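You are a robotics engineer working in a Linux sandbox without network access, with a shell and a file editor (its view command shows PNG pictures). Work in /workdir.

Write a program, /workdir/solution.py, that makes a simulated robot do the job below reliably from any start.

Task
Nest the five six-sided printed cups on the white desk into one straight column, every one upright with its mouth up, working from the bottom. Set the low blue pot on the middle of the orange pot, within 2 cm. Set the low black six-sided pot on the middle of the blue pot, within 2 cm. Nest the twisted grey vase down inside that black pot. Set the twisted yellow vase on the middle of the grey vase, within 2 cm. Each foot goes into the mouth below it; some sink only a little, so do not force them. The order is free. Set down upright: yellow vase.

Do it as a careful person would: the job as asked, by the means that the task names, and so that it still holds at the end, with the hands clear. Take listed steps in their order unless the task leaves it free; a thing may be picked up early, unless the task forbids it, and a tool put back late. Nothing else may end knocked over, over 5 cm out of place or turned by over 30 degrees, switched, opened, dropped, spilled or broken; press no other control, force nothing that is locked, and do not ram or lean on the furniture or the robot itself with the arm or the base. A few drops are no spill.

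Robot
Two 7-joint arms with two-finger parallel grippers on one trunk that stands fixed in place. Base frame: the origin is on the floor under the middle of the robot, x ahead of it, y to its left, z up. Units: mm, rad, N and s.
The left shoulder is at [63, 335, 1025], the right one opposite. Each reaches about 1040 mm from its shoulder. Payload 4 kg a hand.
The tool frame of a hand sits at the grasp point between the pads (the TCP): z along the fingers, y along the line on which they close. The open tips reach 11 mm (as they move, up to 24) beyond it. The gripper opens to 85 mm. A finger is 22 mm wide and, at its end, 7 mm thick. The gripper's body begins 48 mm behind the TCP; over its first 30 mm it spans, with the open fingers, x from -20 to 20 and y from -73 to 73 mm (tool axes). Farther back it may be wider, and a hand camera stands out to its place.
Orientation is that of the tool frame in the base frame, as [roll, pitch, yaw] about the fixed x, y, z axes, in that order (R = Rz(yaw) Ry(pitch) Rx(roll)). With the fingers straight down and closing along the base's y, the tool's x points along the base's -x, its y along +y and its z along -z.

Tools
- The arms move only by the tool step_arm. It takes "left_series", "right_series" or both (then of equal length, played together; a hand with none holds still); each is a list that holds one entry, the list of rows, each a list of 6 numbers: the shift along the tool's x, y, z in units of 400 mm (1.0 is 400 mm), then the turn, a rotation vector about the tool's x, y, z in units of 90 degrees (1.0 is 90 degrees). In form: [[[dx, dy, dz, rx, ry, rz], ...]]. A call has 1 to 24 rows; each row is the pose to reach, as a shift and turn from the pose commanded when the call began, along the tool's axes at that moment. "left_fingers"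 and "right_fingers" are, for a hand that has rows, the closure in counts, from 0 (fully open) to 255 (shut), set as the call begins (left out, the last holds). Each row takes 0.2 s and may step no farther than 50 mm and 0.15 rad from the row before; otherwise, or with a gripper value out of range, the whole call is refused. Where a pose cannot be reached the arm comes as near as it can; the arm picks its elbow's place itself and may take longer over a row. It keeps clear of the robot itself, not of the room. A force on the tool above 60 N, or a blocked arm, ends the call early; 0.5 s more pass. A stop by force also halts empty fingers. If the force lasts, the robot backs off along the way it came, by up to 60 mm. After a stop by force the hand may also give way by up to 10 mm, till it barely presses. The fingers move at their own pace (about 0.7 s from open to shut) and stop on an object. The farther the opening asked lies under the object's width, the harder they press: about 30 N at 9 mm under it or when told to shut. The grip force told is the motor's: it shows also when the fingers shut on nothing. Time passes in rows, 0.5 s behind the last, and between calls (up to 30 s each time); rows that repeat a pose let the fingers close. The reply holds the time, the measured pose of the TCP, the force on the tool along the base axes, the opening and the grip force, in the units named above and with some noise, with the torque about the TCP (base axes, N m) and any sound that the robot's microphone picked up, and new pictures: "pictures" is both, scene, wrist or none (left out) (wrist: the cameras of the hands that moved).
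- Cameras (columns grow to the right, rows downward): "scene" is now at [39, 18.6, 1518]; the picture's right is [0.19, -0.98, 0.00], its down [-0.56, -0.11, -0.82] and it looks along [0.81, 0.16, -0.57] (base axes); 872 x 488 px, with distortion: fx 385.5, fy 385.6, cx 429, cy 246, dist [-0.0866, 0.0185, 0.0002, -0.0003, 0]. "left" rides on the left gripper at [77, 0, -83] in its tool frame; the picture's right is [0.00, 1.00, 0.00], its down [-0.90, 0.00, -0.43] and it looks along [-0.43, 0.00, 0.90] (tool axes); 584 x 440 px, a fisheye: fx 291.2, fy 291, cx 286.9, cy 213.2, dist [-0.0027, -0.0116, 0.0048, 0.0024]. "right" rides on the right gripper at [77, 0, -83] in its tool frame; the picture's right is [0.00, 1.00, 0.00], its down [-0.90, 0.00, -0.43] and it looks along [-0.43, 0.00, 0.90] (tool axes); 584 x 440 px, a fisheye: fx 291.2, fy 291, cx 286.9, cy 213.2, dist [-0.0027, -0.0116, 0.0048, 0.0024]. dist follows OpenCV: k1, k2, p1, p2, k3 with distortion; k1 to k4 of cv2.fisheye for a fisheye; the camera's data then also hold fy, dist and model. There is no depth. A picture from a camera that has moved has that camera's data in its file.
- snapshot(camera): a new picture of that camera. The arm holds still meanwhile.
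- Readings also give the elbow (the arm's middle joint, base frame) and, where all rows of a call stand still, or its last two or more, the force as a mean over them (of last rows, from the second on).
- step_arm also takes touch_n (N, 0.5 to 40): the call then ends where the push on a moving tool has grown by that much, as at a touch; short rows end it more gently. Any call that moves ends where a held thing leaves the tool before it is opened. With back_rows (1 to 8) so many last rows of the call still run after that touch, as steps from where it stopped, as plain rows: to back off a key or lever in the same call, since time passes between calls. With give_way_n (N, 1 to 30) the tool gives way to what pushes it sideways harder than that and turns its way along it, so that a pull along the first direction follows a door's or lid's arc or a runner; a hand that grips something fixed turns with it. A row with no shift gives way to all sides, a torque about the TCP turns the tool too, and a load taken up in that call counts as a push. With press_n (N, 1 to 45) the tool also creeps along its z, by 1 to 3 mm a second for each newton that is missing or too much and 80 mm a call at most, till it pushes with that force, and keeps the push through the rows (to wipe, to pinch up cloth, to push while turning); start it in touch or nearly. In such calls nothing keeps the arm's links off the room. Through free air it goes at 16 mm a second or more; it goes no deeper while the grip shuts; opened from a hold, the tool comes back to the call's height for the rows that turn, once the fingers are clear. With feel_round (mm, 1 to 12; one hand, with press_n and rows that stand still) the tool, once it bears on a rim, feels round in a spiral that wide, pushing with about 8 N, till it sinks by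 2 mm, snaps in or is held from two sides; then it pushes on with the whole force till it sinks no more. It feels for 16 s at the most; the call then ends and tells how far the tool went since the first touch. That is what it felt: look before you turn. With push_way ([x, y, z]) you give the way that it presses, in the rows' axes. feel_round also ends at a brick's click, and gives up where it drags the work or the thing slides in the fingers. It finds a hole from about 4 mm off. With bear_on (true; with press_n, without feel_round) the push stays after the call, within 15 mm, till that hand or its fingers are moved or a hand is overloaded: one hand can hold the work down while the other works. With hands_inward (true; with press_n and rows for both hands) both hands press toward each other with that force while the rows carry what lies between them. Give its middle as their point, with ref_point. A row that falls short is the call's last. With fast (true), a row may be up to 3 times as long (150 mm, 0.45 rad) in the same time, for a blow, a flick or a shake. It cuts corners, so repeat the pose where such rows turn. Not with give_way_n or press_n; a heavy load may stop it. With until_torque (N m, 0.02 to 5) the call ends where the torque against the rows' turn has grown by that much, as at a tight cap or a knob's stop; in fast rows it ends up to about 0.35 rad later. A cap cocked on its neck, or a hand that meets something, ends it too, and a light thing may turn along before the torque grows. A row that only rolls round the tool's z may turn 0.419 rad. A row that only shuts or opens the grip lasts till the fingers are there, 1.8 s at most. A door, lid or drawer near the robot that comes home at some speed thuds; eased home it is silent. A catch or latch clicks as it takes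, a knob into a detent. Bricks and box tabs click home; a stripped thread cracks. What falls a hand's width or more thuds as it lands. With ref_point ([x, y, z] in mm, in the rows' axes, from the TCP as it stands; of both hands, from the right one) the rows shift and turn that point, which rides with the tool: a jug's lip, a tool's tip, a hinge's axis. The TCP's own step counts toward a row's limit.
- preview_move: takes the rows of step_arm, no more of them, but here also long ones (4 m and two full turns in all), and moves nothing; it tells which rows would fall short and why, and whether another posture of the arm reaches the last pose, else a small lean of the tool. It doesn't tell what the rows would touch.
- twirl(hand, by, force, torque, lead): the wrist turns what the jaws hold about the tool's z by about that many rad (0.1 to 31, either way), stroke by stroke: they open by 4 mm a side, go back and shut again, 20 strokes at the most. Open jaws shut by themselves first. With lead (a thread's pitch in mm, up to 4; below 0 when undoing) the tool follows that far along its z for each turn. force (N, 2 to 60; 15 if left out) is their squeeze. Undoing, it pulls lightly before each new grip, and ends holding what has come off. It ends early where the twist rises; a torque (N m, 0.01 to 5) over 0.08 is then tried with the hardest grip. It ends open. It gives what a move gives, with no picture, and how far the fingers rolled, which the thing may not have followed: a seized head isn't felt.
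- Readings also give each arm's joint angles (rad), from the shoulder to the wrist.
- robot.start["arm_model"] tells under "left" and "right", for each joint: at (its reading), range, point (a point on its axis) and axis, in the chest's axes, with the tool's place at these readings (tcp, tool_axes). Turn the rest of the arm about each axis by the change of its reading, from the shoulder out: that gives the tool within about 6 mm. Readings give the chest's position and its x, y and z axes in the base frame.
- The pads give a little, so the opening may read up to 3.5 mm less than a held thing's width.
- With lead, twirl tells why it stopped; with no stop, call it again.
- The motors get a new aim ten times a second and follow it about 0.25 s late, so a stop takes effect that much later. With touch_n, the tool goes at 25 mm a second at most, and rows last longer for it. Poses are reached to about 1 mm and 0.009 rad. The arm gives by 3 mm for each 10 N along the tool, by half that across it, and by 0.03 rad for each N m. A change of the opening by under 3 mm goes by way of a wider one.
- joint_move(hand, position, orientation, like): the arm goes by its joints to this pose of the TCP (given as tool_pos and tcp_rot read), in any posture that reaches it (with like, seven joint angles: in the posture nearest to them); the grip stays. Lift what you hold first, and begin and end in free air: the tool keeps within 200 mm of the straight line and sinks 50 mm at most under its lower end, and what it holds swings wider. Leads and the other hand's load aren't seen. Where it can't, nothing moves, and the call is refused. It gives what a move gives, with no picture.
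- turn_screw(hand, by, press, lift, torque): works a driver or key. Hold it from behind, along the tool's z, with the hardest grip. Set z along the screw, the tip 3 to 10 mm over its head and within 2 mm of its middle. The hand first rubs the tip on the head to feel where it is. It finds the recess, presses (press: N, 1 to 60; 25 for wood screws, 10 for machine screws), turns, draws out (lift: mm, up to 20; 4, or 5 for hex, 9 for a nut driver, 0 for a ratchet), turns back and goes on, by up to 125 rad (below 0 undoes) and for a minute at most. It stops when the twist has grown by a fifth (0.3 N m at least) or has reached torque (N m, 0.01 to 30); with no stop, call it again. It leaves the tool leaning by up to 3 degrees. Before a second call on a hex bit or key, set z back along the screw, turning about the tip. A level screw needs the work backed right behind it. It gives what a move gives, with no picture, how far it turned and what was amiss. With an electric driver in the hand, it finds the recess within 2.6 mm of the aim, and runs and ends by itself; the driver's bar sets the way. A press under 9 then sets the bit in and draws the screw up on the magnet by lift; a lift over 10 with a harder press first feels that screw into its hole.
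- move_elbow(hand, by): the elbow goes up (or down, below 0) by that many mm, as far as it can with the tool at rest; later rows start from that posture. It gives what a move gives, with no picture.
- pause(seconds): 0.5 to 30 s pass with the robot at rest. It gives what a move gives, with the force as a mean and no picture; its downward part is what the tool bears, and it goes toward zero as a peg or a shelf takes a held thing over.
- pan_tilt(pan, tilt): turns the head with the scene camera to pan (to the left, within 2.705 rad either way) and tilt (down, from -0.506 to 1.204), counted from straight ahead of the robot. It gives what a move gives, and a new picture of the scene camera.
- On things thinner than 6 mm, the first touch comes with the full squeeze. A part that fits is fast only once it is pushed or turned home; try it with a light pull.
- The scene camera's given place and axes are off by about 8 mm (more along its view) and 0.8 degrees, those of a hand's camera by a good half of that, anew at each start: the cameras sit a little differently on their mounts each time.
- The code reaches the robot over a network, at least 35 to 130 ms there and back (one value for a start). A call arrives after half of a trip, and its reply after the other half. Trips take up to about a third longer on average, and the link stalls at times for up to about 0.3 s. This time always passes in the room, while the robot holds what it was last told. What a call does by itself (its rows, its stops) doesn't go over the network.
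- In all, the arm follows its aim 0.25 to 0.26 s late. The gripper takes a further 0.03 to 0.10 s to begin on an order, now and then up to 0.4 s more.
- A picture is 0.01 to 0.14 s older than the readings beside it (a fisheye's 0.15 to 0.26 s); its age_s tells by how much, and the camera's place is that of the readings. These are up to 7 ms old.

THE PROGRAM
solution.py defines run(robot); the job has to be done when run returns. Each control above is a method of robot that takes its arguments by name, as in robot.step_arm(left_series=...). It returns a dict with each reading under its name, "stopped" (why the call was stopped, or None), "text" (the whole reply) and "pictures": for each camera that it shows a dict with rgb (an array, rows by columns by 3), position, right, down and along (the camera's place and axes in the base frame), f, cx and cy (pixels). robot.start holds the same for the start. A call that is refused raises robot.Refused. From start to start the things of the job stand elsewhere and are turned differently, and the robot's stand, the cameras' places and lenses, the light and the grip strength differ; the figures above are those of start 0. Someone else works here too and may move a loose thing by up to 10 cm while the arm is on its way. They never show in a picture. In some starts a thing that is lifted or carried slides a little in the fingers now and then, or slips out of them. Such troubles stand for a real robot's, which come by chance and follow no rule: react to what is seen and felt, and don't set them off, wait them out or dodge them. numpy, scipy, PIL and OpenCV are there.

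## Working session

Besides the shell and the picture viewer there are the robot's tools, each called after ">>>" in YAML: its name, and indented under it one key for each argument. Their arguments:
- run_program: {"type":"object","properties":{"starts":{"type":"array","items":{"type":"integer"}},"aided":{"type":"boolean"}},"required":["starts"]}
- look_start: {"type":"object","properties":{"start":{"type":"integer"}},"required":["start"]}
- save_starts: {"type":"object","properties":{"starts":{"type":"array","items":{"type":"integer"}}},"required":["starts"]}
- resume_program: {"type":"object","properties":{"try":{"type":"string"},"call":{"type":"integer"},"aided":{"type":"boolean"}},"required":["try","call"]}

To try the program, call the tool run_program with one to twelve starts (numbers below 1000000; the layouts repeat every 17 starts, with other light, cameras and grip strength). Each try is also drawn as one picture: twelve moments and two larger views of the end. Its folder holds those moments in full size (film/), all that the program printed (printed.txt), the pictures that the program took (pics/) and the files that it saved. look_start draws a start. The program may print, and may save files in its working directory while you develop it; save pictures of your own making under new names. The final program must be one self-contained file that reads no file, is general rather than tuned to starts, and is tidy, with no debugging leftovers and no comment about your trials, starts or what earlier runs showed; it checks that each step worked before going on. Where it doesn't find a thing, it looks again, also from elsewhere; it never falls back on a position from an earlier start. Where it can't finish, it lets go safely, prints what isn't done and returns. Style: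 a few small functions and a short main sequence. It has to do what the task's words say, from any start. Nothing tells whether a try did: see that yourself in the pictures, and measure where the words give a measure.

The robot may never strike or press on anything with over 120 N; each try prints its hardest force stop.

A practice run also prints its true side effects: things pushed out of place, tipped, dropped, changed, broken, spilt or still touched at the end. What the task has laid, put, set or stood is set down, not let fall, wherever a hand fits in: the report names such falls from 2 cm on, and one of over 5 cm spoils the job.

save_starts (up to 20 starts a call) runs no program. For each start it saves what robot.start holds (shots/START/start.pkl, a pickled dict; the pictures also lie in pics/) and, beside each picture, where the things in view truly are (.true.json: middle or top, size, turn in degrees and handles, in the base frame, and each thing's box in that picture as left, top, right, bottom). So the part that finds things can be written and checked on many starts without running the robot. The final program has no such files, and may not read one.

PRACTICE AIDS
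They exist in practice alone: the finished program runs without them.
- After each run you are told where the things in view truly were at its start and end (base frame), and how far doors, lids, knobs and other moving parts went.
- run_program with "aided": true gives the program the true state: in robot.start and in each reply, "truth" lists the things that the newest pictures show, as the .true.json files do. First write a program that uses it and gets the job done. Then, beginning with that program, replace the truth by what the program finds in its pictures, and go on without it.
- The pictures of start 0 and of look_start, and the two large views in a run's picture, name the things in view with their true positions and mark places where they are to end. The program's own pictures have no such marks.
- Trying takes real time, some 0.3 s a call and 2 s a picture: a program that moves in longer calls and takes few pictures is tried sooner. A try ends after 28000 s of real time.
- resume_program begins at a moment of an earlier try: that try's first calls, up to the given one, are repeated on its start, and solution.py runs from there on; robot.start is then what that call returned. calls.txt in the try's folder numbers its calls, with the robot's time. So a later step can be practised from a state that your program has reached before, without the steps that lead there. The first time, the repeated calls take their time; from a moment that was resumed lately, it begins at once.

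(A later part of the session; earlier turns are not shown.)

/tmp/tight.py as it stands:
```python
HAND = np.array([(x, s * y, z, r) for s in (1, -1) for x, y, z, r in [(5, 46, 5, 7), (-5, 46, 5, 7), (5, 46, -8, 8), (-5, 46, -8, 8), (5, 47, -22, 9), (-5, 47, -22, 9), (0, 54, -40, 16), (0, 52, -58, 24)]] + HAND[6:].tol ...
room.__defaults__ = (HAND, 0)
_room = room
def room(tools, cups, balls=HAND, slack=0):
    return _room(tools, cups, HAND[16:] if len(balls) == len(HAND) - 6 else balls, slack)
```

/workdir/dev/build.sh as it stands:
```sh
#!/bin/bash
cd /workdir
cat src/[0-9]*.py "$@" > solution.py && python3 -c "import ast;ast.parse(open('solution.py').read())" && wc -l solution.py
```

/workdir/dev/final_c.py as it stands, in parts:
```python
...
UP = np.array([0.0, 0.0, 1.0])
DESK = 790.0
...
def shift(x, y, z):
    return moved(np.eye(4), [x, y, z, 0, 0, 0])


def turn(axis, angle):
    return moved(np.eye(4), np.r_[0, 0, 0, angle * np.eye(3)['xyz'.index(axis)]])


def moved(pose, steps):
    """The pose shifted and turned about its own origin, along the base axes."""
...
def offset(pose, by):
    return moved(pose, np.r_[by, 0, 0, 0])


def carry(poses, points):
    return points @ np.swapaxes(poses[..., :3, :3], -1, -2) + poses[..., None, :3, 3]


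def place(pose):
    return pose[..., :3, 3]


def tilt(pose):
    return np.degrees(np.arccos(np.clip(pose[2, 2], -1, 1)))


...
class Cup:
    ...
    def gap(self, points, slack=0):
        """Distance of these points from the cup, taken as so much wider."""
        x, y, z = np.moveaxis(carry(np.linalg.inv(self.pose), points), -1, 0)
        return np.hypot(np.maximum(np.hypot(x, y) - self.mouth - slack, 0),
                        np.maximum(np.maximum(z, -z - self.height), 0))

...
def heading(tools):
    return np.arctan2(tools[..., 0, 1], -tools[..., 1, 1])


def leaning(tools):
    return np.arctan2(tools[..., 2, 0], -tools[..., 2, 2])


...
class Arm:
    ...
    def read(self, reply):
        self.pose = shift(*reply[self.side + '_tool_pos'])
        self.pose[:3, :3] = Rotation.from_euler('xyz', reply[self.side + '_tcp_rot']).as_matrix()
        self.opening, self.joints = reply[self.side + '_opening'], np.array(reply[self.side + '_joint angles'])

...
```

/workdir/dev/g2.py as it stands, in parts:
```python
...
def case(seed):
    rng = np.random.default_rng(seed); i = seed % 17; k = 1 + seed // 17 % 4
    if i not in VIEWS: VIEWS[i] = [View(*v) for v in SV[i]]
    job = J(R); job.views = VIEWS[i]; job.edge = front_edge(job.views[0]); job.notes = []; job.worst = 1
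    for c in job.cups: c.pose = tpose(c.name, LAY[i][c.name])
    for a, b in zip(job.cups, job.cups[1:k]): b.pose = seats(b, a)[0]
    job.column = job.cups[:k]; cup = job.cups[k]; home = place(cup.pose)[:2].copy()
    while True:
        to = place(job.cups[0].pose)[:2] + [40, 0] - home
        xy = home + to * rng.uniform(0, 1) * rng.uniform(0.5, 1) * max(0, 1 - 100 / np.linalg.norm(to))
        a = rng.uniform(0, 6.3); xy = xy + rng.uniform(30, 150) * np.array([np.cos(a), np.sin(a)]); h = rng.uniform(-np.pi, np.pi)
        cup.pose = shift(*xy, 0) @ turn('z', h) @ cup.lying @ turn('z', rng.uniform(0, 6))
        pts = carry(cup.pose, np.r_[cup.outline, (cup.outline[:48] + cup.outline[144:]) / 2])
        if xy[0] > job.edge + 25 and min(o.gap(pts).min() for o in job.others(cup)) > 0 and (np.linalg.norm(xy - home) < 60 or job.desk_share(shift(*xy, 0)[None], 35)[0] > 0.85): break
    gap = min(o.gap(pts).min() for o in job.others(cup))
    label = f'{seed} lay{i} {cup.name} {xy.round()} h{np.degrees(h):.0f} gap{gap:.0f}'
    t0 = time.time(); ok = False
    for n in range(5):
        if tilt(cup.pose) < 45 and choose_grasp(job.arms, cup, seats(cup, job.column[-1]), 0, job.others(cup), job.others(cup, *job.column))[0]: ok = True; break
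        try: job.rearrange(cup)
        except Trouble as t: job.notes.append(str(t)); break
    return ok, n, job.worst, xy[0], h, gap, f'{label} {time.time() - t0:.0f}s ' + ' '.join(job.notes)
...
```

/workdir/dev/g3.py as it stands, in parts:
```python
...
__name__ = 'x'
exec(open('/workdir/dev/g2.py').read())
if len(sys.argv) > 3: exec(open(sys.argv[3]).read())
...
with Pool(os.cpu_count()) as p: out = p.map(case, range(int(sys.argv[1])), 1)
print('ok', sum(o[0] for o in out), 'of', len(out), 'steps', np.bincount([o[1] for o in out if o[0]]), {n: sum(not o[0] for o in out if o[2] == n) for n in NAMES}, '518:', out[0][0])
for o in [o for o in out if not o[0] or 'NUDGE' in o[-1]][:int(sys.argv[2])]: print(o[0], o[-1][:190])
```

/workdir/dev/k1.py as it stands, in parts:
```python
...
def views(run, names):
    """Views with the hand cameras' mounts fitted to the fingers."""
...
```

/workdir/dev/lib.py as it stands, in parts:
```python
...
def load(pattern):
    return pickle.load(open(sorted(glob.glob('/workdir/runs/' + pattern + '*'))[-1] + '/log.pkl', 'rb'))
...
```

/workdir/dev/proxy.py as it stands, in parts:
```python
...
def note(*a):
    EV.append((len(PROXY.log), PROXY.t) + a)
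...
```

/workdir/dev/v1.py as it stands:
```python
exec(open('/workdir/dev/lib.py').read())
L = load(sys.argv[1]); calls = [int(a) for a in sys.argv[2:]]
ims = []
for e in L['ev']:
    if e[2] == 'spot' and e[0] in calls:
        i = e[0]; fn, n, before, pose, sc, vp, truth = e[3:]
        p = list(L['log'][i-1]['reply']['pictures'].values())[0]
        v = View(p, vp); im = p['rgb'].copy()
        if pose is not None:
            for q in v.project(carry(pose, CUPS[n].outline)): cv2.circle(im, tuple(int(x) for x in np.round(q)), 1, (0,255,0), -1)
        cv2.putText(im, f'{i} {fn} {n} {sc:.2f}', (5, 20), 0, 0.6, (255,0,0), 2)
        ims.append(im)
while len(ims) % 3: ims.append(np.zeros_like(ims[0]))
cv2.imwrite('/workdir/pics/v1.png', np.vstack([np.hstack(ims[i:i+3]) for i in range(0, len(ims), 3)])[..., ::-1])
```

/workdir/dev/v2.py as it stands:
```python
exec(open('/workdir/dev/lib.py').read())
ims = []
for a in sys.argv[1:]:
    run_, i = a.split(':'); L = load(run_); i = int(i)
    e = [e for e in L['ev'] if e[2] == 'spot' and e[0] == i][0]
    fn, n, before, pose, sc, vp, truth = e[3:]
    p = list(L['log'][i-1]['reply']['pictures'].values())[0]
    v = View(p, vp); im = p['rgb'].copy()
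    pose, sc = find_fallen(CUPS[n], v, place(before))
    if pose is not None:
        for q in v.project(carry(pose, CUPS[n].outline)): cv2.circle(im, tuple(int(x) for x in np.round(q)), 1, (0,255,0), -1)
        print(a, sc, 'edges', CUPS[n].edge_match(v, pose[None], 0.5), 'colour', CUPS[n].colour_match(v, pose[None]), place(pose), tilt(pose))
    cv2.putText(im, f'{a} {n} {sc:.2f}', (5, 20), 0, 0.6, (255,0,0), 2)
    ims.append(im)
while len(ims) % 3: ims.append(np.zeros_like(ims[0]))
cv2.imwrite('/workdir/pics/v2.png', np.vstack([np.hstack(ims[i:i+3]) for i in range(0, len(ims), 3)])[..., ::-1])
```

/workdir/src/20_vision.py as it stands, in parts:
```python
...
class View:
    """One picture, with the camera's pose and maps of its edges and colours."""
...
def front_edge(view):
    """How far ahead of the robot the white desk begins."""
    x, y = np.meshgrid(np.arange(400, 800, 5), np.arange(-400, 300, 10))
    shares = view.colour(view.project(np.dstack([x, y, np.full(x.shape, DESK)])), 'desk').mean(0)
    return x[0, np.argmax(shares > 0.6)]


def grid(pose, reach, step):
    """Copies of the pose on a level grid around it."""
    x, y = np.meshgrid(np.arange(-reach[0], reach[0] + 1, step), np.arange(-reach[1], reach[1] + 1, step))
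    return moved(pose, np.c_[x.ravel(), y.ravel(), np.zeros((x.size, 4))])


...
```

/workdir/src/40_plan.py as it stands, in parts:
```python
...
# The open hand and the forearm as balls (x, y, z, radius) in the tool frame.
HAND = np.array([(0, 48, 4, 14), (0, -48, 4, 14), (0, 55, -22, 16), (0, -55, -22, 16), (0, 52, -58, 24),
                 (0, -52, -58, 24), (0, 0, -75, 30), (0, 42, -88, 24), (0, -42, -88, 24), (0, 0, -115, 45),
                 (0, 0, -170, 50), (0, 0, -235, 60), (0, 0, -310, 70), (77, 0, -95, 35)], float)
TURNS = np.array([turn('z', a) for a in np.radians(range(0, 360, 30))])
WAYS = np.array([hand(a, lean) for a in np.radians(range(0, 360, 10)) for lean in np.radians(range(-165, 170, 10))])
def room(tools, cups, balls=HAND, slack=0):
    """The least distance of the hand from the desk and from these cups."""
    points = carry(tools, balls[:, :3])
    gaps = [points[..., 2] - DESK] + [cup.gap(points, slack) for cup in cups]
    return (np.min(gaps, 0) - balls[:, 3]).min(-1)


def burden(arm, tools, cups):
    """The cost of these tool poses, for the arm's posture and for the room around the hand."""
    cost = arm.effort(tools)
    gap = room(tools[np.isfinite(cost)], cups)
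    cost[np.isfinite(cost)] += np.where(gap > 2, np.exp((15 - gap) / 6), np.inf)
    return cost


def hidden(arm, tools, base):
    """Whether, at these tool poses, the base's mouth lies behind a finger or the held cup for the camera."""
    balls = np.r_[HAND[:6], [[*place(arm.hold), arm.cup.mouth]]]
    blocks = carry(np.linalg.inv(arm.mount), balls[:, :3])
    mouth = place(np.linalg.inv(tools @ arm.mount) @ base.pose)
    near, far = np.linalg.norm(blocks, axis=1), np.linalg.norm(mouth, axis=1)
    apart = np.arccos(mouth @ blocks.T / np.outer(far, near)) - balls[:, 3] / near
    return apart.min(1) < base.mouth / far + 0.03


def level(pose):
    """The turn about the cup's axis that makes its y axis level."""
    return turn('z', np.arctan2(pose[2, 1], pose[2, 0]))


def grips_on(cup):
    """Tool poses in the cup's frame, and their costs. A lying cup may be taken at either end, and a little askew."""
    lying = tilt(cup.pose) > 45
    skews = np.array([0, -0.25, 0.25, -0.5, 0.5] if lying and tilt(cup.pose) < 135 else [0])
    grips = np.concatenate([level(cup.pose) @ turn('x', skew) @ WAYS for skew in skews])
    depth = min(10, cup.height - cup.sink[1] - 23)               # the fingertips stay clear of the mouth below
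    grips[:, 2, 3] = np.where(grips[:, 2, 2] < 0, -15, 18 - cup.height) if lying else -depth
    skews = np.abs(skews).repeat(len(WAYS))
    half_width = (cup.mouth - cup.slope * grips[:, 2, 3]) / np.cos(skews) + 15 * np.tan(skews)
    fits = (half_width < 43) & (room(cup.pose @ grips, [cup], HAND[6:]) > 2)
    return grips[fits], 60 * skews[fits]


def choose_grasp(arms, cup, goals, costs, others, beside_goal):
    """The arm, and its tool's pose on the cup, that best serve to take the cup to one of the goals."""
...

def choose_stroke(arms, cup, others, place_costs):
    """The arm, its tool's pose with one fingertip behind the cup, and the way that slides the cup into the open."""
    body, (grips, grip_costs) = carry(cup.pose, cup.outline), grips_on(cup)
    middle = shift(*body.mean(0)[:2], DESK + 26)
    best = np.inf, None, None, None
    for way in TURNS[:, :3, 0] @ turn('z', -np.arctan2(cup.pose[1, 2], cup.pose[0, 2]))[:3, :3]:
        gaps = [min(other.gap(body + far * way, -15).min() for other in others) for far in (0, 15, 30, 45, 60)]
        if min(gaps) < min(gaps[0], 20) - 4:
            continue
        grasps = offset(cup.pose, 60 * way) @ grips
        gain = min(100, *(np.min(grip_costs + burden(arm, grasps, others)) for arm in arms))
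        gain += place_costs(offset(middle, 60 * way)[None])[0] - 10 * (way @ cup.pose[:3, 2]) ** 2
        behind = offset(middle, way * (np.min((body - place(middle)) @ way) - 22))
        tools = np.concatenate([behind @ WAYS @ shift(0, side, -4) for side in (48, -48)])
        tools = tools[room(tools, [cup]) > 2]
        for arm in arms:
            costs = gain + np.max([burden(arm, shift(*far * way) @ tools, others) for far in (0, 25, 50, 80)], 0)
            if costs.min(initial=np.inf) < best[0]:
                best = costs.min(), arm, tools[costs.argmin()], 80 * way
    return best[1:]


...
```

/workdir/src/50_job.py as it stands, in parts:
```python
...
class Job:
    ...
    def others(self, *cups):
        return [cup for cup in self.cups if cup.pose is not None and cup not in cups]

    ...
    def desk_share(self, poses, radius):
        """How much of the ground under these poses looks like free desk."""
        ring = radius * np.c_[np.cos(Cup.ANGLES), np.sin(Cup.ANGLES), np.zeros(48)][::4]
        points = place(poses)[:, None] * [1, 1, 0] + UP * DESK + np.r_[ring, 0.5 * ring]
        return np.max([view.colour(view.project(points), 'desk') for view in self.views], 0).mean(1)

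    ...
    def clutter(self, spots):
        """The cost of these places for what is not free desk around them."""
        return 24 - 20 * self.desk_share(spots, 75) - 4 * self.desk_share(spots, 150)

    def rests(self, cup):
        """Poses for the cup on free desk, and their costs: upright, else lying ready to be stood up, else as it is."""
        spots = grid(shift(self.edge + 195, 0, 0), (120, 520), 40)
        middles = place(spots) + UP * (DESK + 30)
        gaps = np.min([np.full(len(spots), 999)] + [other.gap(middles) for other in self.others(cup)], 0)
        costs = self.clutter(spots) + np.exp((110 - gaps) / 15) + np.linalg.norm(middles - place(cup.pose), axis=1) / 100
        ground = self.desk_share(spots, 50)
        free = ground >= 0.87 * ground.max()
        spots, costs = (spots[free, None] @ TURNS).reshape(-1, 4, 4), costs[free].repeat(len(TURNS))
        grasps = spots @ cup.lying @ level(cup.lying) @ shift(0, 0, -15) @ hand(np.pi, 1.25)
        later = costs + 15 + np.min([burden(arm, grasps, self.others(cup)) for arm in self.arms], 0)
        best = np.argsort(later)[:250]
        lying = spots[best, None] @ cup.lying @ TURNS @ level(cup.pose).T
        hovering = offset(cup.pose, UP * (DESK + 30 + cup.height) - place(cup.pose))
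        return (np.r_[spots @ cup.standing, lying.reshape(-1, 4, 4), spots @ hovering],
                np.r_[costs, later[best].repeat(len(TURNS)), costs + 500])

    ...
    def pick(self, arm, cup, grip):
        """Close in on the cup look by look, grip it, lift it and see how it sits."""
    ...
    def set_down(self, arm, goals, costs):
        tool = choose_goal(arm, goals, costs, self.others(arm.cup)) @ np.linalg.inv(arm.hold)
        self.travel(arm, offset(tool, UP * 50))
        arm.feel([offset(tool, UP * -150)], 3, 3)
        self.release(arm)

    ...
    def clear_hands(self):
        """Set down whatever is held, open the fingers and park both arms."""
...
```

View /workdir/pics/a.png

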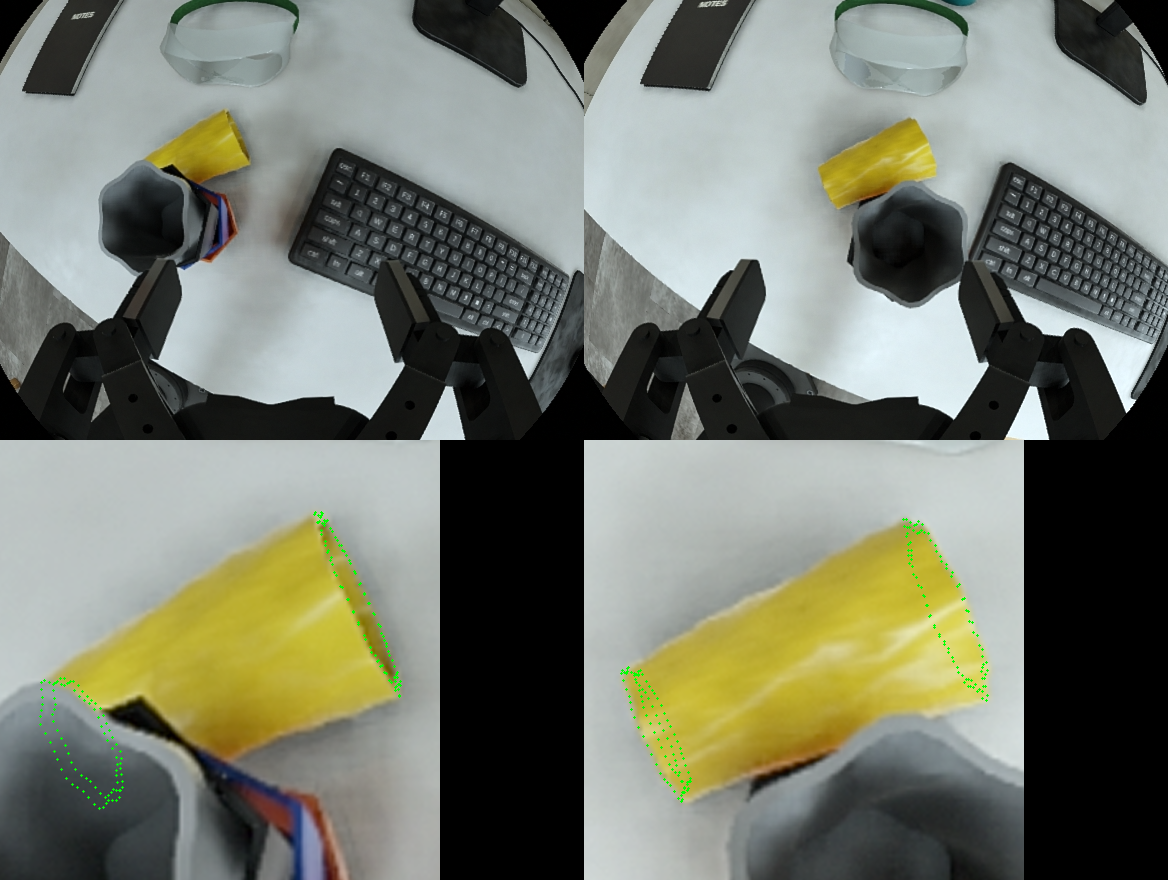

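```bash
cd /workdir && time timeout 570 python3 dev/g3.py 68 60
```

```text
ok 58 of 68 steps [ 0 17 22 11  8] {'blue': 2, 'orange': 0, 'black': 4, 'grey': 2, 'yellow': 2} 518: True
True 0 lay8 blue [ 738. -190.] at31 h-83 gap-2 0s NUDGE r way102 ax-1.0 L15 h10 D129 sh1.0; r L-6 h-78 > D115 y-40 t0 L75 h-0 sh1.0;
False 1 lay9 yellow [ 946. -111.] at3 h162 gap19 0s NUDGE l way-41 ax1.0 L65 h-40 D307 sh0.9; the yellow cup is out of reach
True 4 lay4 blue [715. -39.] at102 h4 gap-0 0s NUDGE l way34 ax0.9 L15 h-20 D163 sh0.6; l L14 h3 > D75 y120 t81 L14 h-32 sh1.0; l L-6 h-30 > D115 y120 t0 L75 h-36 sh1.0;
False 6 lay6 blue [984. -23.] at9 h-56 gap6 0s the blue cup is out of reach
False 7 lay7 blue [872.  34.] at29 h143 gap3 0s the blue cup is out of reach
True 9 lay9 blue [883. -41.] at50 h150 gap18 0s l L45 h-50 > D275 y120 t0 L45 h-0 sh1.0; NUDGE l way-0 ax-0.9 L55 h-10 D322 sh1.0; l L66 h-32 > D75 y320 t0 L-15 h84 sh1.0;
True 11 lay11 blue [ 792. -142.] at-85 h-0 gap-1 0s l L25 h-28 > D75 y-280 t0 L25 h-50 sh1.0; NUDGE r way-30 ax0.9 L25 h20 D287 sh1.0; r L14 h-0 > D75 y-80 t81 L14 h30 sh1.0; r L-6 h30 > D75 y-40
False 17 lay0 black [795. -18.] at79 h-122 gap6 0s l L35 h-55 > D275 y160 t0 L35 h-20 sh1.0; NUDGE l way28 ax-0.9 L25 h-10 D257 sh1.0; l L35 h-10 > D75 y120 t0 L35 h-70 sh1.0; NUDGE l way28 ax-0.9
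True 18 lay1 black [ 816. -183.] at-23 h78 gap-0 0s r L35 h22 > D115 y40 t0 L35 h50 sh1.0; NUDGE r way78 ax1.0 L75 h60 D183 sh1.0; r L4 h61 > D75 y-400 t81 L-4 h-72 sh0.9; r L-6 h-60 > D115 y-440
True 21 lay4 black [747. -69.] at30 h173 gap0 0s r L35 h25 > D195 y120 t0 L35 h30 sh1.0; NUDGE l way-37 ax-0.9 L35 h-60 D247 sh0.9; r L16 h-7 > D75 y40 t81 L16 h60 sh1.0; l L-6 h-120 > D75 y40 t0
False 23 lay6 black [957.  57.] at44 h51 gap1 0s l L35 h-24 > D75 y0 t0 L35 h10 sh1.0; the black cup is out of reach
True 24 lay7 black [903. -89.] at-39 h-34 gap9 0s NUDGE r way56 ax0.0 L55 h40 D339 sh1.0; NUDGE r way86 ax-0.5 L65 h50 D343 sh1.0; l L43 h-48 > D75 y-160 t81 L43 h16 sh1.0; r L-6 h30 > D115 y-160
False 26 lay9 black [ 932. -155.] at-2 h-96 gap14 0s l L45 h-50 > D275 y80 t0 L45 h-30 sh1.0; the black cup is out of reach
True 29 lay12 black [ 677. -238.] at-103 h2 gap4 0s NUDGE r way-28 ax0.9 L5 h10 D108 sh1.0; r L-6 h2 > D115 y-320 t0 L75 h32 sh1.0;
True 32 lay15 black [ 668. -156.] at-78 h26 gap5 0s NUDGE r way-154 ax-1.0 L5 h30 D50 sh1.0; r L-6 h28 > D75 y-440 t0 L75 h30 sh1.0;
False 33 lay16 black [886. -62.] at-13 h25 gap4 0s r L35 h36 > D155 y120 t0 L35 h20 sh1.0; NUDGE r way55 ax0.9 L65 h60 D316 sh0.9; NUDGE r way55 ax0.9 L65 h50 D350 sh1.0; r L44 h23 > D75 y-200 t81
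True 35 lay1 grey [ 860. -252.] at-37 h-15 gap19 0s NUDGE r way-165 ax-0.9 L25 h-10 D124 sh0.9; r L1 h-14 > D75 y-440 t84 L1 h-89 sh1.0; r L-9 h-90 > D115 y-480 t0 L75 h-21 sh1.0;
True 38 lay4 grey [ 781. -156.] at-3 h-90 gap12 0s r L35 h25 > D235 y80 t0 L35 h30 sh1.0; NUDGE r way60 ax-0.9 L45 h70 D236 sh0.9; l L31 h-75 > D75 y160 t84 L31 h45 sh1.0; l L-9 h30 > D115 y200 t
False 40 lay6 grey [953.  89.] at53 h70 gap-1 0s l L35 h-24 > D75 y0 t0 L35 h10 sh1.0; NUDGE l way10 ax0.5 L45 h-20 D354 sh1.0; NUDGE l way-80 ax-0.9 L65 h-10 D364 sh1.0; the grey cup is out of re
False 43 lay9 grey [893. -77.] at35 h-164 gap16 0s l L35 h-30 > D235 y120 t0 L35 h-10 sh1.0; NUDGE l way-14 ax-0.9 L55 h-20 D344 sh1.0; the grey cup is out of reach
True 45 lay11 grey [889. -37.] at17 h10 gap16 0s NUDGE r way70 ax0.5 L55 h60 D341 sh1.0; l L31 h-5 > D75 y-280 t84 L31 h-15 sh1.0; r L-9 h0 > D75 y-280 t0 L75 h-83 sh1.0;
True 48 lay14 grey [810.  89.] at-26 h34 gap13 0s l L45 h-17 > D115 y-120 t0 L45 h-70 sh1.0; NUDGE l way-86 ax-0.5 L55 h-80 D148 sh1.0; r L21 h34 > D75 y-280 t84 L21 h-60 sh1.0; r L-9 h-60 > D155
True 50 lay16 grey [ 861. -124.] at-22 h-84 gap7 0s l L25 h-34 > D155 y120 t0 L25 h-20 sh1.0; NUDGE r way36 ax-0.5 L45 h50 D326 sh1.0; r L60 h68 > D115 y-200 t84 L60 h92 sh1.0; r L-9 h-60 > D115 
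True 52 lay1 yellow [ 871. -115.] at27 h27 gap-2 0s NUDGE r way-33 ax0.5 L45 h-30 D233 sh0.6; NUDGE l way-33 ax0.5 L65 h-30 D284 sh0.0; r L39 h27 > D75 y120 t86 L39 h90 sh1.0; l L71 h-90 > D75 y1
True 55 lay4 yellow [788. -63.] at-2 h91 gap19 0s NUDGE r way91 ax1.0 L35 h60 D213 sh0.9; l L61 h-90 > D75 y120 t0 L-25 h-102 sh1.0;
True 56 lay5 yellow [663.  86.] at52 h-174 gap14 0s NUDGE l way6 ax-1.0 L15 h-20 D186 sh1.0; l L21 h6 > D75 y-200 t86 L21 h-60 sh1.0; r L-21 h120 > D155 y-160 t0 L65 h83 sh1.0;
False 57 lay6 yellow [1006.   34.] at42 h-11 gap5 0s NUDGE l way-11 ax1.0 L55 h-20 D368 sh0.9; NUDGE l way-11 ax1.0 L75 h-20 D426 sh1.0; the yellow cup is out of reach
True 58 lay7 yellow [849. -54.] at-44 h137 gap3 0s NUDGE r way17 ax-0.5 L35 h20 D370 sh1.0; NUDGE r way47 ax-0.0 L55 h10 D411 sh1.0; l L71 h-42 > D75 y280 t0 L-15 h-14 sh1.0;
True 59 lay8 yellow [ 708. -125.] at20 h117 gap6 0s NUDGE r way117 ax1.0 L5 h-10 D115 sh1.0; r L-21 h117 > D115 y-40 t0 L65 h-40 sh1.0;
True 60 lay9 yellow [908. -15.] at83 h18 gap20 0s NUDGE l way-132 ax-0.9 L45 h-30 D173 sh0.9; r L49 h4 > D75 y-280 t86 L49 h76 sh1.0; r L-11 h90 > D75 y-240 t0 L75 h87 sh1.0;
True 63 lay12 yellow [ 718. -135.] at14 h177 gap9 0s NUDGE r way57 ax-0.5 L45 h70 D208 sh1.0; r L21 h-3 > D75 y40 t86 L21 h60 sh1.0; l L-21 h-120 > D75 y40 t0 L65 h-98 sh1.0;
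True 67 lay16 yellow [ 823. -120.] at-20 h-134 gap5 0s NUDGE r way46 ax-1.0 L45 h50 D322 sh1.0; NUDGE l way-74 ax0.5 L55 h-30 D338 sh1.0; r L71 h46 > D75 y-200 t0 L-15 h-27 sh1.0;
real	0m7.990s
user	0m14.030s
sys	0m1.374s
```

```bash
cd /workdir && cat > /tmp/p_off.py <<'E'
_g = grips_on
def grips_on(cup):
    grips, costs = _g(cup)
    if tilt(cup.pose) < 45: return grips, costs
    skews = costs / 60
    play = np.maximum(40 - ((cup.mouth - cup.slope * grips[:, 2, 3]) / np.cos(skews) + 15 * np.tan(skews)), 0)
    return np.concatenate([grips @ moved(np.eye(4), np.outer(play, [0, s, 0, 0, 0, 0])) for s in (0, 1, -1)]), np.r_[costs, costs + play, costs + play]
E
cat > /tmp/p_non.py <<'E'
def choose_stroke(*a): return None, None, None
E
cat /tmp/tight.py /tmp/p_non.py > /tmp/v1.py; cat /tmp/tight.py /tmp/p_off.py /tmp/p_non.py > /tmp/v2.py; cat /tmp/tight.py /tmp/p_off.py > /tmp/v3.py; cat /tmp/tight.py > /tmp/v4.py; echo > /tmp/v0.py
sed -i "s/'518:', out\[0\]\[0\])/'518:', out[0][0], '604:', out[1][0], 'nudges', sum('NUDGE' in o[-1] for o in out))/" dev/g3.py
for v in p_non v0 v1 v2 v4 v3; do echo $v; timeout 200 python3 dev/g3.py 204 0 /tmp/$v.py; done
```

```text
p_non
ok 130 of 204 steps [ 0 53 73  4] {'blue': 12, 'orange': 0, 'black': 27, 'grey': 15, 'yellow': 20} 518: False 604: False nudges 0
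v0
ok 178 of 204 steps [ 0 53 88 21 16] {'blue': 3, 'orange': 0, 'black': 13, 'grey': 6, 'yellow': 4} 518: True 604: False nudges 61
v1
ok 148 of 204 steps [ 0 61 80  7] {'blue': 12, 'orange': 0, 'black': 22, 'grey': 10, 'yellow': 12} 518: False 604: True nudges 0
v2
ok 155 of 204 steps [ 0 65 84  6] {'blue': 9, 'orange': 0, 'black': 21, 'grey': 10, 'yellow': 9} 518: False 604: True nudges 0
v4
ok 184 of 204 steps [ 0 61 92 19 12] {'blue': 3, 'orange': 0, 'black': 9, 'grey': 5, 'yellow': 3} 518: True 604: True nudges 45
v3
ok 185 of 204 steps [ 0 65 92 17 11] {'blue': 3, 'orange': 0, 'black': 8, 'grey': 5, 'yellow': 3} 518: True 604: True nudges 38
```

```bash
cd /workdir && python3 - <<'E'
from dev.sub import sub
sub('src/40_plan.py',
('''HAND = np.array([(0, 48, 4, 14), (0, -48, 4, 14), (0, 55, -22, 16), (0, -55, -22, 16), (0, 52, -58, 24),
                 (0, -52, -58, 24), (0, 0, -75, 30), (0, 42, -88, 24), (0, -42, -88, 24), (0, 0, -115, 45),
                 (0, 0, -170, 50), (0, 0, -235, 60), (0, 0, -310, 70), (77, 0, -95, 35)], float)
''','''FINGER = np.array([(5, 46, 5, 7.5), (-5, 46, 5, 7.5), (5, 46, -8, 8), (-5, 46, -8, 8), (5, 48, -22, 10),
                   (-5, 48, -22, 10), (0, 55, -40, 18), (0, 52, -58, 24)])
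FINGERS = np.r_[FINGER, FINGER * [1, -1, 1, 1]]
BODY = np.array([(0, 0, -75, 30), (0, 42, -88, 24), (0, -42, -88, 24), (0, 0, -115, 45), (0, 0, -170, 50),
                 (0, 0, -235, 60), (0, 0, -310, 70), (77, 0, -95, 35)])
HAND = np.r_[FINGERS, BODY]
'''),
("np.r_[HAND[:6], [[*place(arm.hold), arm.cup.mouth]]]", "np.r_[FINGERS + [0, 0, 0, 4], [[*place(arm.hold), arm.cup.mouth]]]"),
("[cup], HAND[6:])", "[cup], BODY)"),
('''def choose_stroke(arms, cup, others, place_costs):''', '''def choose_stroke(arms, cup, others, clutter):'''),
('''    for way in TURNS[:, :3, 0] @ turn('z', -np.arctan2(cup.pose[1, 2], cup.pose[0, 2]))[:3, :3]:
        gaps = [min(other.gap(body + far * way, -15).min() for other in others) for far in (0, 15, 30, 45, 60)]
        if min(gaps) < min(gaps[0], 20) - 4:
            continue
        grasps = offset(cup.pose, 60 * way) @ grips
        gain = min(100, *(np.min(grip_costs + burden(arm, grasps, others)) for arm in arms))
        gain += place_costs(offset(middle, 60 * way)[None])[0] - 10 * (way @ cup.pose[:3, 2]) ** 2
        behind = offset(middle, way * (np.min((body - place(middle)) @ way) - 22))
        tools = np.concatenate([behind @ WAYS @ shift(0, side, -4) for side in (48, -48)])
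        tools = tools[room(tools, [cup]) > 2]
        for arm in arms:
            costs = gain + np.max([burden(arm, shift(*far * way) @ tools, others) for far in (0, 25, 50, 80)], 0)
''','''    for way in (turn('z', np.arctan2(cup.pose[1, 2], cup.pose[0, 2])) @ TURNS)[:, :3, 0]:
        gaps = [min(other.gap(body + far * way, -15).min() for other in others) for far in (0, 15, 30, 45, 60)]
        cost = clutter(offset(middle, 60 * way)[None])[0]
        if min(gaps) < min(gaps[0], 20) - 4 or cost > 14:
            continue
        grasps = offset(cup.pose, 60 * way) @ grips
        cost += min(100, *(np.min(grip_costs + burden(arm, grasps, others)) for arm in arms))
        cost -= 10 * (way @ cup.pose[:3, 2]) ** 2                # pushed endwise, a lying cup does not roll
        behind = offset(middle, way * (np.min((body - place(middle)) @ way) - 18))
        tools = np.concatenate([behind @ WAYS @ shift(0, side, -4) for side in (46, -46)])
        tools = tools[room(tools, [cup]) > 3]
        for arm in arms:
            costs = cost + np.max([burden(arm, shift(*far * way) @ tools, others) for far in (0, 25, 50, 80)], 0)
'''))
sub('src/50_job.py', ('''        costs = self.clutter(spots) + np.exp((110 - gaps) / 15) + np.linalg.norm(middles - place(cup.pose), axis=1) / 100
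''','''        costs = self.clutter(spots) + np.exp((110 - gaps) / 15)
        costs += np.linalg.norm(middles - place(cup.pose), axis=1) / 100
'''))
sub('dev/g3.py', ("for n in range(5):", "for n in range(8):"))
sub('dev/g2.py', ("for n in range(5):", "for n in range(8):"))
E
dev/build.sh; awk 'length > 120' solution.py; timeout 200 python3 dev/g3.py 204 0; timeout 200 python3 dev/g3.py 2 2;  timeout 200 python3 dev/g2.py 204 20; timeout 100 python3 dev/mock.py plain 17 | cut -c1-40 | tr '\n' ';'; cp dev/final_c.py solution.py
```

```text
975 solution.py
ok 183 of 204 steps [ 0 60 93 17 12  0  1] {'blue': 3, 'orange': 0, 'black': 10, 'grey': 5, 'yellow': 3} 518: True 604: True nudges 46
ok 2 of 2 steps [0 0 2] {'blue': 0, 'orange': 0, 'black': 0, 'grey': 0, 'yellow': 0} 518: True 604: True nudges 1
True 0 lay8 blue [ 738. -190.] at31 h-83 gap-2 1s NUDGE r way102 ax-1.0 L5 h30 D129 sh1.0; r L-6 h-78 > D115 y-40 t0 L75 h-0 sh1.0;
ok 204 of 204 steps [  0 141  56   7] poor spots 0
0  OK 53 st703 3s  4;1  OK 53 st708 4s  4;2  OK 53 st700 2s  4;3  OK 53 st671 3s  4;4  OK 53 st703 2s  4;5  OK 53 st688 2s  4;6  OK 53 st713 2s  4;7  OK 54 st715 2s  4;8  OK 53 st698 3s  4;9  OK 53 st712 3s  4;10  OK 53 st707 2s  4;11  OK 53 st690 3s  4;12  OK 53 st706 3s  4;13  OK 53 st689 3s  4;14  OK 53 st692 3s  4;15  OK 53 st704 3s  4;16  OK 53 st714 3s  4;
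```

>>> save_starts:
  starts: [604]

```text
shots/604: start.pkl, pics/000_scene.true.json, pics/000_right.true.json, pics/000_left.true.json
```

```bash
cd /workdir && sed -n 86,112p runs/041_start604/calls.txt
```

```text
86 165.9 s step_arm
87 166.0 s snapshot
88 170.5 s step_arm
89 170.5 s snapshot
90 173.4 s step_arm
91 175.3 s step_arm
92 180.1 s step_arm
93 181.2 s pan_tilt
94 181.3 s snapshot
95 181.4 s snapshot
96 185.6 s step_arm
97 185.7 s snapshot
98 187.7 s step_arm
99 187.8 s snapshot
100 190.7 s step_arm
101 190.8 s snapshot
102 192.8 s step_arm
103 192.8 s snapshot
104 199.9 s step_arm
105 203.9 s step_arm
106 204.0 s snapshot
107 206.0 s step_arm
108 206.0 s snapshot
109 213.8 s step_arm
110 214.9 s pan_tilt
111 215.0 s snapshot
112 215.1 s snapshot
```

```bash
cd /workdir && cat > /tmp/mk604.py <<'E'
__name__ = 'x'
exec(open('/workdir/dev/k1.py').read())
V = views('041_start604', ['007_scene', '008_left', '009_right'])
print(sorted(glob.glob('/workdir/runs/041_start604/pics/*.png'))[3:6])
pickle.dump(dict(start=pickle.load(open('/workdir/shots/604/start.pkl', 'rb')), first=[(v.lens, v.pose) for v in V]), open('/workdir/dev/r604.pkl', 'wb'))
E
ls runs/041_start604/pics | head -12 | tr '\n' ' '; python3 /tmp/mk604.py; cat > dev/x8.py <<'E'

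# scenario: resume 041_start604 at call 92 (yellow vase lying behind the column)
import pickle
_S = pickle.load(open('/workdir/dev/r604.pkl', 'rb'))
_init = Job.__init__
def _i(job, robot):
    now, robot.start = robot.start, _S['start']
    _init(job, robot)
    for arm in job.arms:
        arm.read(now); arm.aim = arm.pose
    for c, z, yaw in zip(job.cups, (817, 862, 906, 921), (-16, 89, -166, -32)):
        c.pose = shift(850, -123.5, z + c.height / 2) @ turn('z', np.radians(yaw)); c.first_pose = c.pose.copy()
    y = job.cups[4]; y.pose = shift(853, -4, 0) @ y.standing; y.first_pose = y.pose.copy(); y.lost = True
    job.column = job.cups[:4]
    job.first_views = [View(*v) for v in _S['first']]; job.edge = front_edge(job.first_views[0])
Job.__init__ = _i
Arm.unfold = lambda a: None
E
cat > dev/x7.py <<'E'

# scenario: lay a cup down, set the orange pot against it, then do the job
import random
_survey0 = Job.survey
_DONE = []
def _survey(job):
    _survey0(job)
    if _DONE: return
    _DONE.append(1)
    rng = random.SystemRandom(); cup = rng.choice(job.cups[1:]); base = job.cups[0]
    try:
        spots = grid(shift(job.edge + 190, -80, DESK + 30), (70, 300), 20)
        gaps = np.min([o.gap(place(spots)) for o in job.others(cup, base)], 0)
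        spots = spots[(job.desk_share(spots, 70) > 0.9) & (gaps > 100) & (base.gap(place(spots)) > 70)]
        for _ in range(60):
            s = spots[rng.randrange(len(spots))]; h = rng.uniform(-np.pi, np.pi)
            goals = np.array([shift(*s[:2, 3], 0) @ turn('z', h) @ cup.lying @ turn('z', a) @ level(cup.pose).T for a in np.radians(range(0, 360, 10))])
            arm, grip = choose_grasp(job.arms, cup, goals, 0, job.others(cup), job.others(cup))
            if arm: break
        job.pick(arm, cup, grip); job.set_down(arm, goals, 0); job.clear_hands()
        mid = carry(cup.pose, UP[None] * -cup.height / 2)[0]; side = np.cross(UP, cup.pose[:3, 2])
        side *= -1 if (side[0] > 0) == (rng.random() < 0.7) else 1
        xy = mid + side * ((cup.mouth + cup.foot) / 2 + 38 + 2) + cup.pose[:3, 2] * rng.uniform(-12, 12)
        goals = shift(*xy[:2], 0) @ base.standing @ TURNS
        note('LAY', cup.name, mid.round(), round(np.degrees(h)), 'base', xy.round())
        arm, grip = choose_grasp(job.arms, base, goals, 0, job.others(base), job.others(base))
        if arm: job.pick(arm, base, grip); job.set_down(arm, goals, 0)
    except Trouble as t: pass
    job.clear_hands()
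    _survey0(job)
    cup.lost = True
Job.survey = _survey
_nudge = Job.nudge
def _n(job, arm, cup, tool, way):
    note('NUDGE', cup.name, arm.side, place(tool).round(), way.round(), 'axis %.1f' % (way @ cup.pose[:3, 2] / 80), 'lean %.0f head %.0f' % (np.degrees(leaning(tool)), np.degrees(heading(tool))))
    print('nudge', cup.name); _nudge(job, arm, cup, tool, way)
Job.nudge = _n
E
cat dev/ev.py; dev/build.sh dev/x8.py dev/proxy.py
```

```text
000_left.json 000_left.png 000_right.json 000_right.png 000_scene.json 000_scene.png 007_scene.json 007_scene.png 008_left.json 008_left.png 009_right.json 009_right.png ['/workdir/runs/041_start604/pics/007_scene.png', '/workdir/runs/041_start604/pics/008_left.png', '/workdir/runs/041_start604/pics/009_right.png']
exec(open('/workdir/dev/lib.py').read())
def near(truth, cup, pose):
    mid = carry(pose, np.array([[0,0,-cup.height/2]]))[0]
    T = printed(truth)
    if not T: return ''
    t = min(T, key=lambda t: np.linalg.norm(mid - t['centre']))
    return f"err {np.round(mid - t['centre'],1)} tt{t['tilt']}"
def show(d, only=None):
    L = pickle.load(open(d + '/log.pkl', 'rb'))
    print('==', d, len(L['log']), 'calls')
    for e in L['ev']:
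        i, t, k = e[:3]
        if only and k not in only: continue
        if k == 'spot':
            fn, n, before, pose, sc, vp, truth = e[3:]
            print(i, t, fn, n, 'none' if pose is None else f"s{sc:.2f} d{np.round(place(pose)-place(before),1)} tilt{tilt(pose):.1f} {near(truth, CUPS[n], pose)}")
        elif k == 'survey':
            print(i, t, 'survey col', e[3], ' '.join(f"{n[:3]}{'None' if p is None else place(p).round().astype(int).tolist()}" + ('' if p is None or tilt(p) < 6 else f't{tilt(p):.0f}') for n, p in e[4].items()))
        elif k == 'insert':
            n, side, p, b, H, F, st = e[3:]
            print(i, t, 'INSERT', n, side, f'sunk {b[2,3]-p[2,3]+H:.1f} off {np.round(place(p)-place(b),1)[:2]} F{F}', 'touch' if st else 'no touch')
        else: print(i, t, *e[2:])
if __name__ == '__main__':
    only = sys.argv[2].split(',') if len(sys.argv) > 2 else None
    for f in sorted(glob.glob('/workdir/runs/' + sys.argv[1] + '*/log.pkl')): show(f[:-8], only)
1050 solution.py
```

>>> resume_program:
  try: "041_start604"
  call: 92
  aided: true

```text
start 604: the program ran to its end; ended at 335 s after 75 calls; force stops 0; side effects: none; picture: runs/043_start604/film.png
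truly, at the start (base frame, mm): printed pot middle [695.0, 5.0, 817.0], turned 120.0 degrees; printed pot middle [847.0, -125.0, 817.0], turned -18.0 degrees; printed pot middle [742.0, -549.0, 817.0], turned -160.0 degrees; printed vase middle [751.0, 123.0, 829.0], turned -16.0 degrees; printed vase middle [853.0, -4.0, 843.0], turned -144.0 degrees
truly, at the end (base frame, mm): printed pot middle [840.0, -127.0, 862.0], turned 86.0 degrees; printed pot middle [840.0, -128.0, 817.0], turned -19.0 degrees; printed pot middle [841.0, -126.0, 906.0], turned -169.0 degrees; printed vase middle [841.0, -125.0, 921.0], turned -33.0 degrees; printed vase middle [842.0, -124.0, 998.0], turned 126.0 degrees
```

```bash
cd /workdir && python3 dev/ev.py 043 && cat dev/calls.py
```

```text
== /workdir/runs/043_start604 75 calls
3 181.3 survey col 4 ora[844, -123, 844] blu[844, -123, 889] bla[844, -123, 933] gre[850, -124, 960] yel[853, -4, 896]
7 189.2 hunt yellow s0.59 d[  94.5 -106.3   -6.3] tilt86.1 err [1.3 1.  2.1] tt86
10 202.1 check yellow s0.84 d[-1.7 -0.5  0.6] tilt84.9 err [-0.4  0.4  1.5] tt86
12 205.3 check yellow s0.93 d[ 0.4 -1.3 -3.7] tilt84.4 err [ 0.3 -0.6 -2.6] tt86
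14 209.2 check yellow s0.94 d[-0.   1.5  2.3] tilt84.4 err [ 0.1  0.6 -0.4] tt86
17 212.7 see_held yellow s0.88 d[ 0.2 -0.2 -0.1] tilt84.7 err [-0.4  1.2  0.2] tt86
22 225.6 release yellow s0.88 d[ 0.8 -1.4  1.3] tilt84.7 err [-0.2  1.   0.5] tt86
27 234.2 survey col 4 ora[844, -123, 844] blu[844, -123, 889] bla[844, -123, 933] gre[850, -124, 960] yel[727, -295, 823]t85
29 243.2 check yellow s0.88 d[ 0.6 -2.5 -0.7] tilt84.8 err [ 0.5 -1.5 -0.1] tt86
31 245.7 check yellow s0.89 d[-0.6  1.   0.7] tilt84.8 err [-0.2 -0.5  0.6] tt86
33 249.4 check yellow s0.89 d[-0.   0.4  0.2] tilt84.9 err [-0.  -0.1  1. ] tt86
36 253.5 see_held yellow s0.92 d[0. 0. 0.] tilt85.1 err [ 0.1 -0.4  0.7] tt86
42 268.4 release yellow s0.96 d[ 0.7 -0.2 -0.2] tilt0.8 err [-0.1  0.3  0.8] tt0
47 278.1 survey col 4 ora[844, -123, 844] blu[844, -123, 889] bla[844, -123, 933] gre[850, -124, 960] yel[726, -361, 897]
49 287.4 check yellow s0.94 d[1.1 0.2 0.6] tilt0.7 err [ 1.6 -0.5  1.3] tt0
51 289.9 check yellow s0.94 d[-0.4  0.4 -0.3] tilt0.9 err [ 1.3 -0.4  1.1] tt0
53 293.6 check yellow s0.94 d[-1.   0.5 -0.3] tilt0.9 err [0.3 0.  0.8] tt0
56 297.0 see_held yellow s0.94 d[1.  0.4 0.2] tilt0.8 err [-0.2  0.4  0.4] tt0
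58 302.5 see_held yellow s0.86 d[-1.4 -1.6 -0.1] tilt1.5 err [-0.3 -0.4  0.8] tt1
58 302.5 bring grey s0.82 d[-8.4 -0.2 -0. ] tilt0.0 err [ 0.6  3.3 -0. ] tt1
60 305.6 see_held yellow s0.89 d[-0.  0. -0.] tilt11.9 err [-0.2 -0.1  1.1] tt11
63 315.0 see_held yellow s0.80 d[ 0.   0.  -0.1] tilt0.2 err [ 0.1 -0.   0.3] tt1
63 315.0 INSERT yellow rel45 right sunk 14.7 off [ 0.5 -0.5] F[0.2, 0.5, 0.3] touch
66 318.7 release yellow s0.86 d[ 0.3 -0.  -0.2] tilt0.4 err [0.4 0.1 0.1] tt1
74 330.9 survey col 5 ora[844, -123, 844] blu[844, -123, 889] bla[844, -123, 933] gre[844, -123, 960] yel[844, -123, 1051]
exec(open('/workdir/dev/lib.py').read())
d = sorted(glob.glob('/workdir/runs/' + sys.argv[1] + '*'))[0]
L = pickle.load(open(d + '/log.pkl', 'rb'))
for i, e in enumerate(L['log']):
    if not int(sys.argv[2]) <= i+1 <= int(sys.argv[3]) or e['call'] != 'step_arm': continue
    r, kw = e['reply'], e['kw']
    side = 'left' if 'left_series' in kw else 'right'
    T = rpose(r, side)
    print(i+1, r['t'], e['fn'][1:], side[0], 'rows', len(kw[side+'_series'][0]), kw.get('touch_n',''), place(T), 'lean %.1f' % np.degrees(np.arctan2(T[2,0], -T[2,2])), 'F', r[side+'_force'], 'open', r[side+'_opening'], (r['stopped'] or '')[:60])
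```

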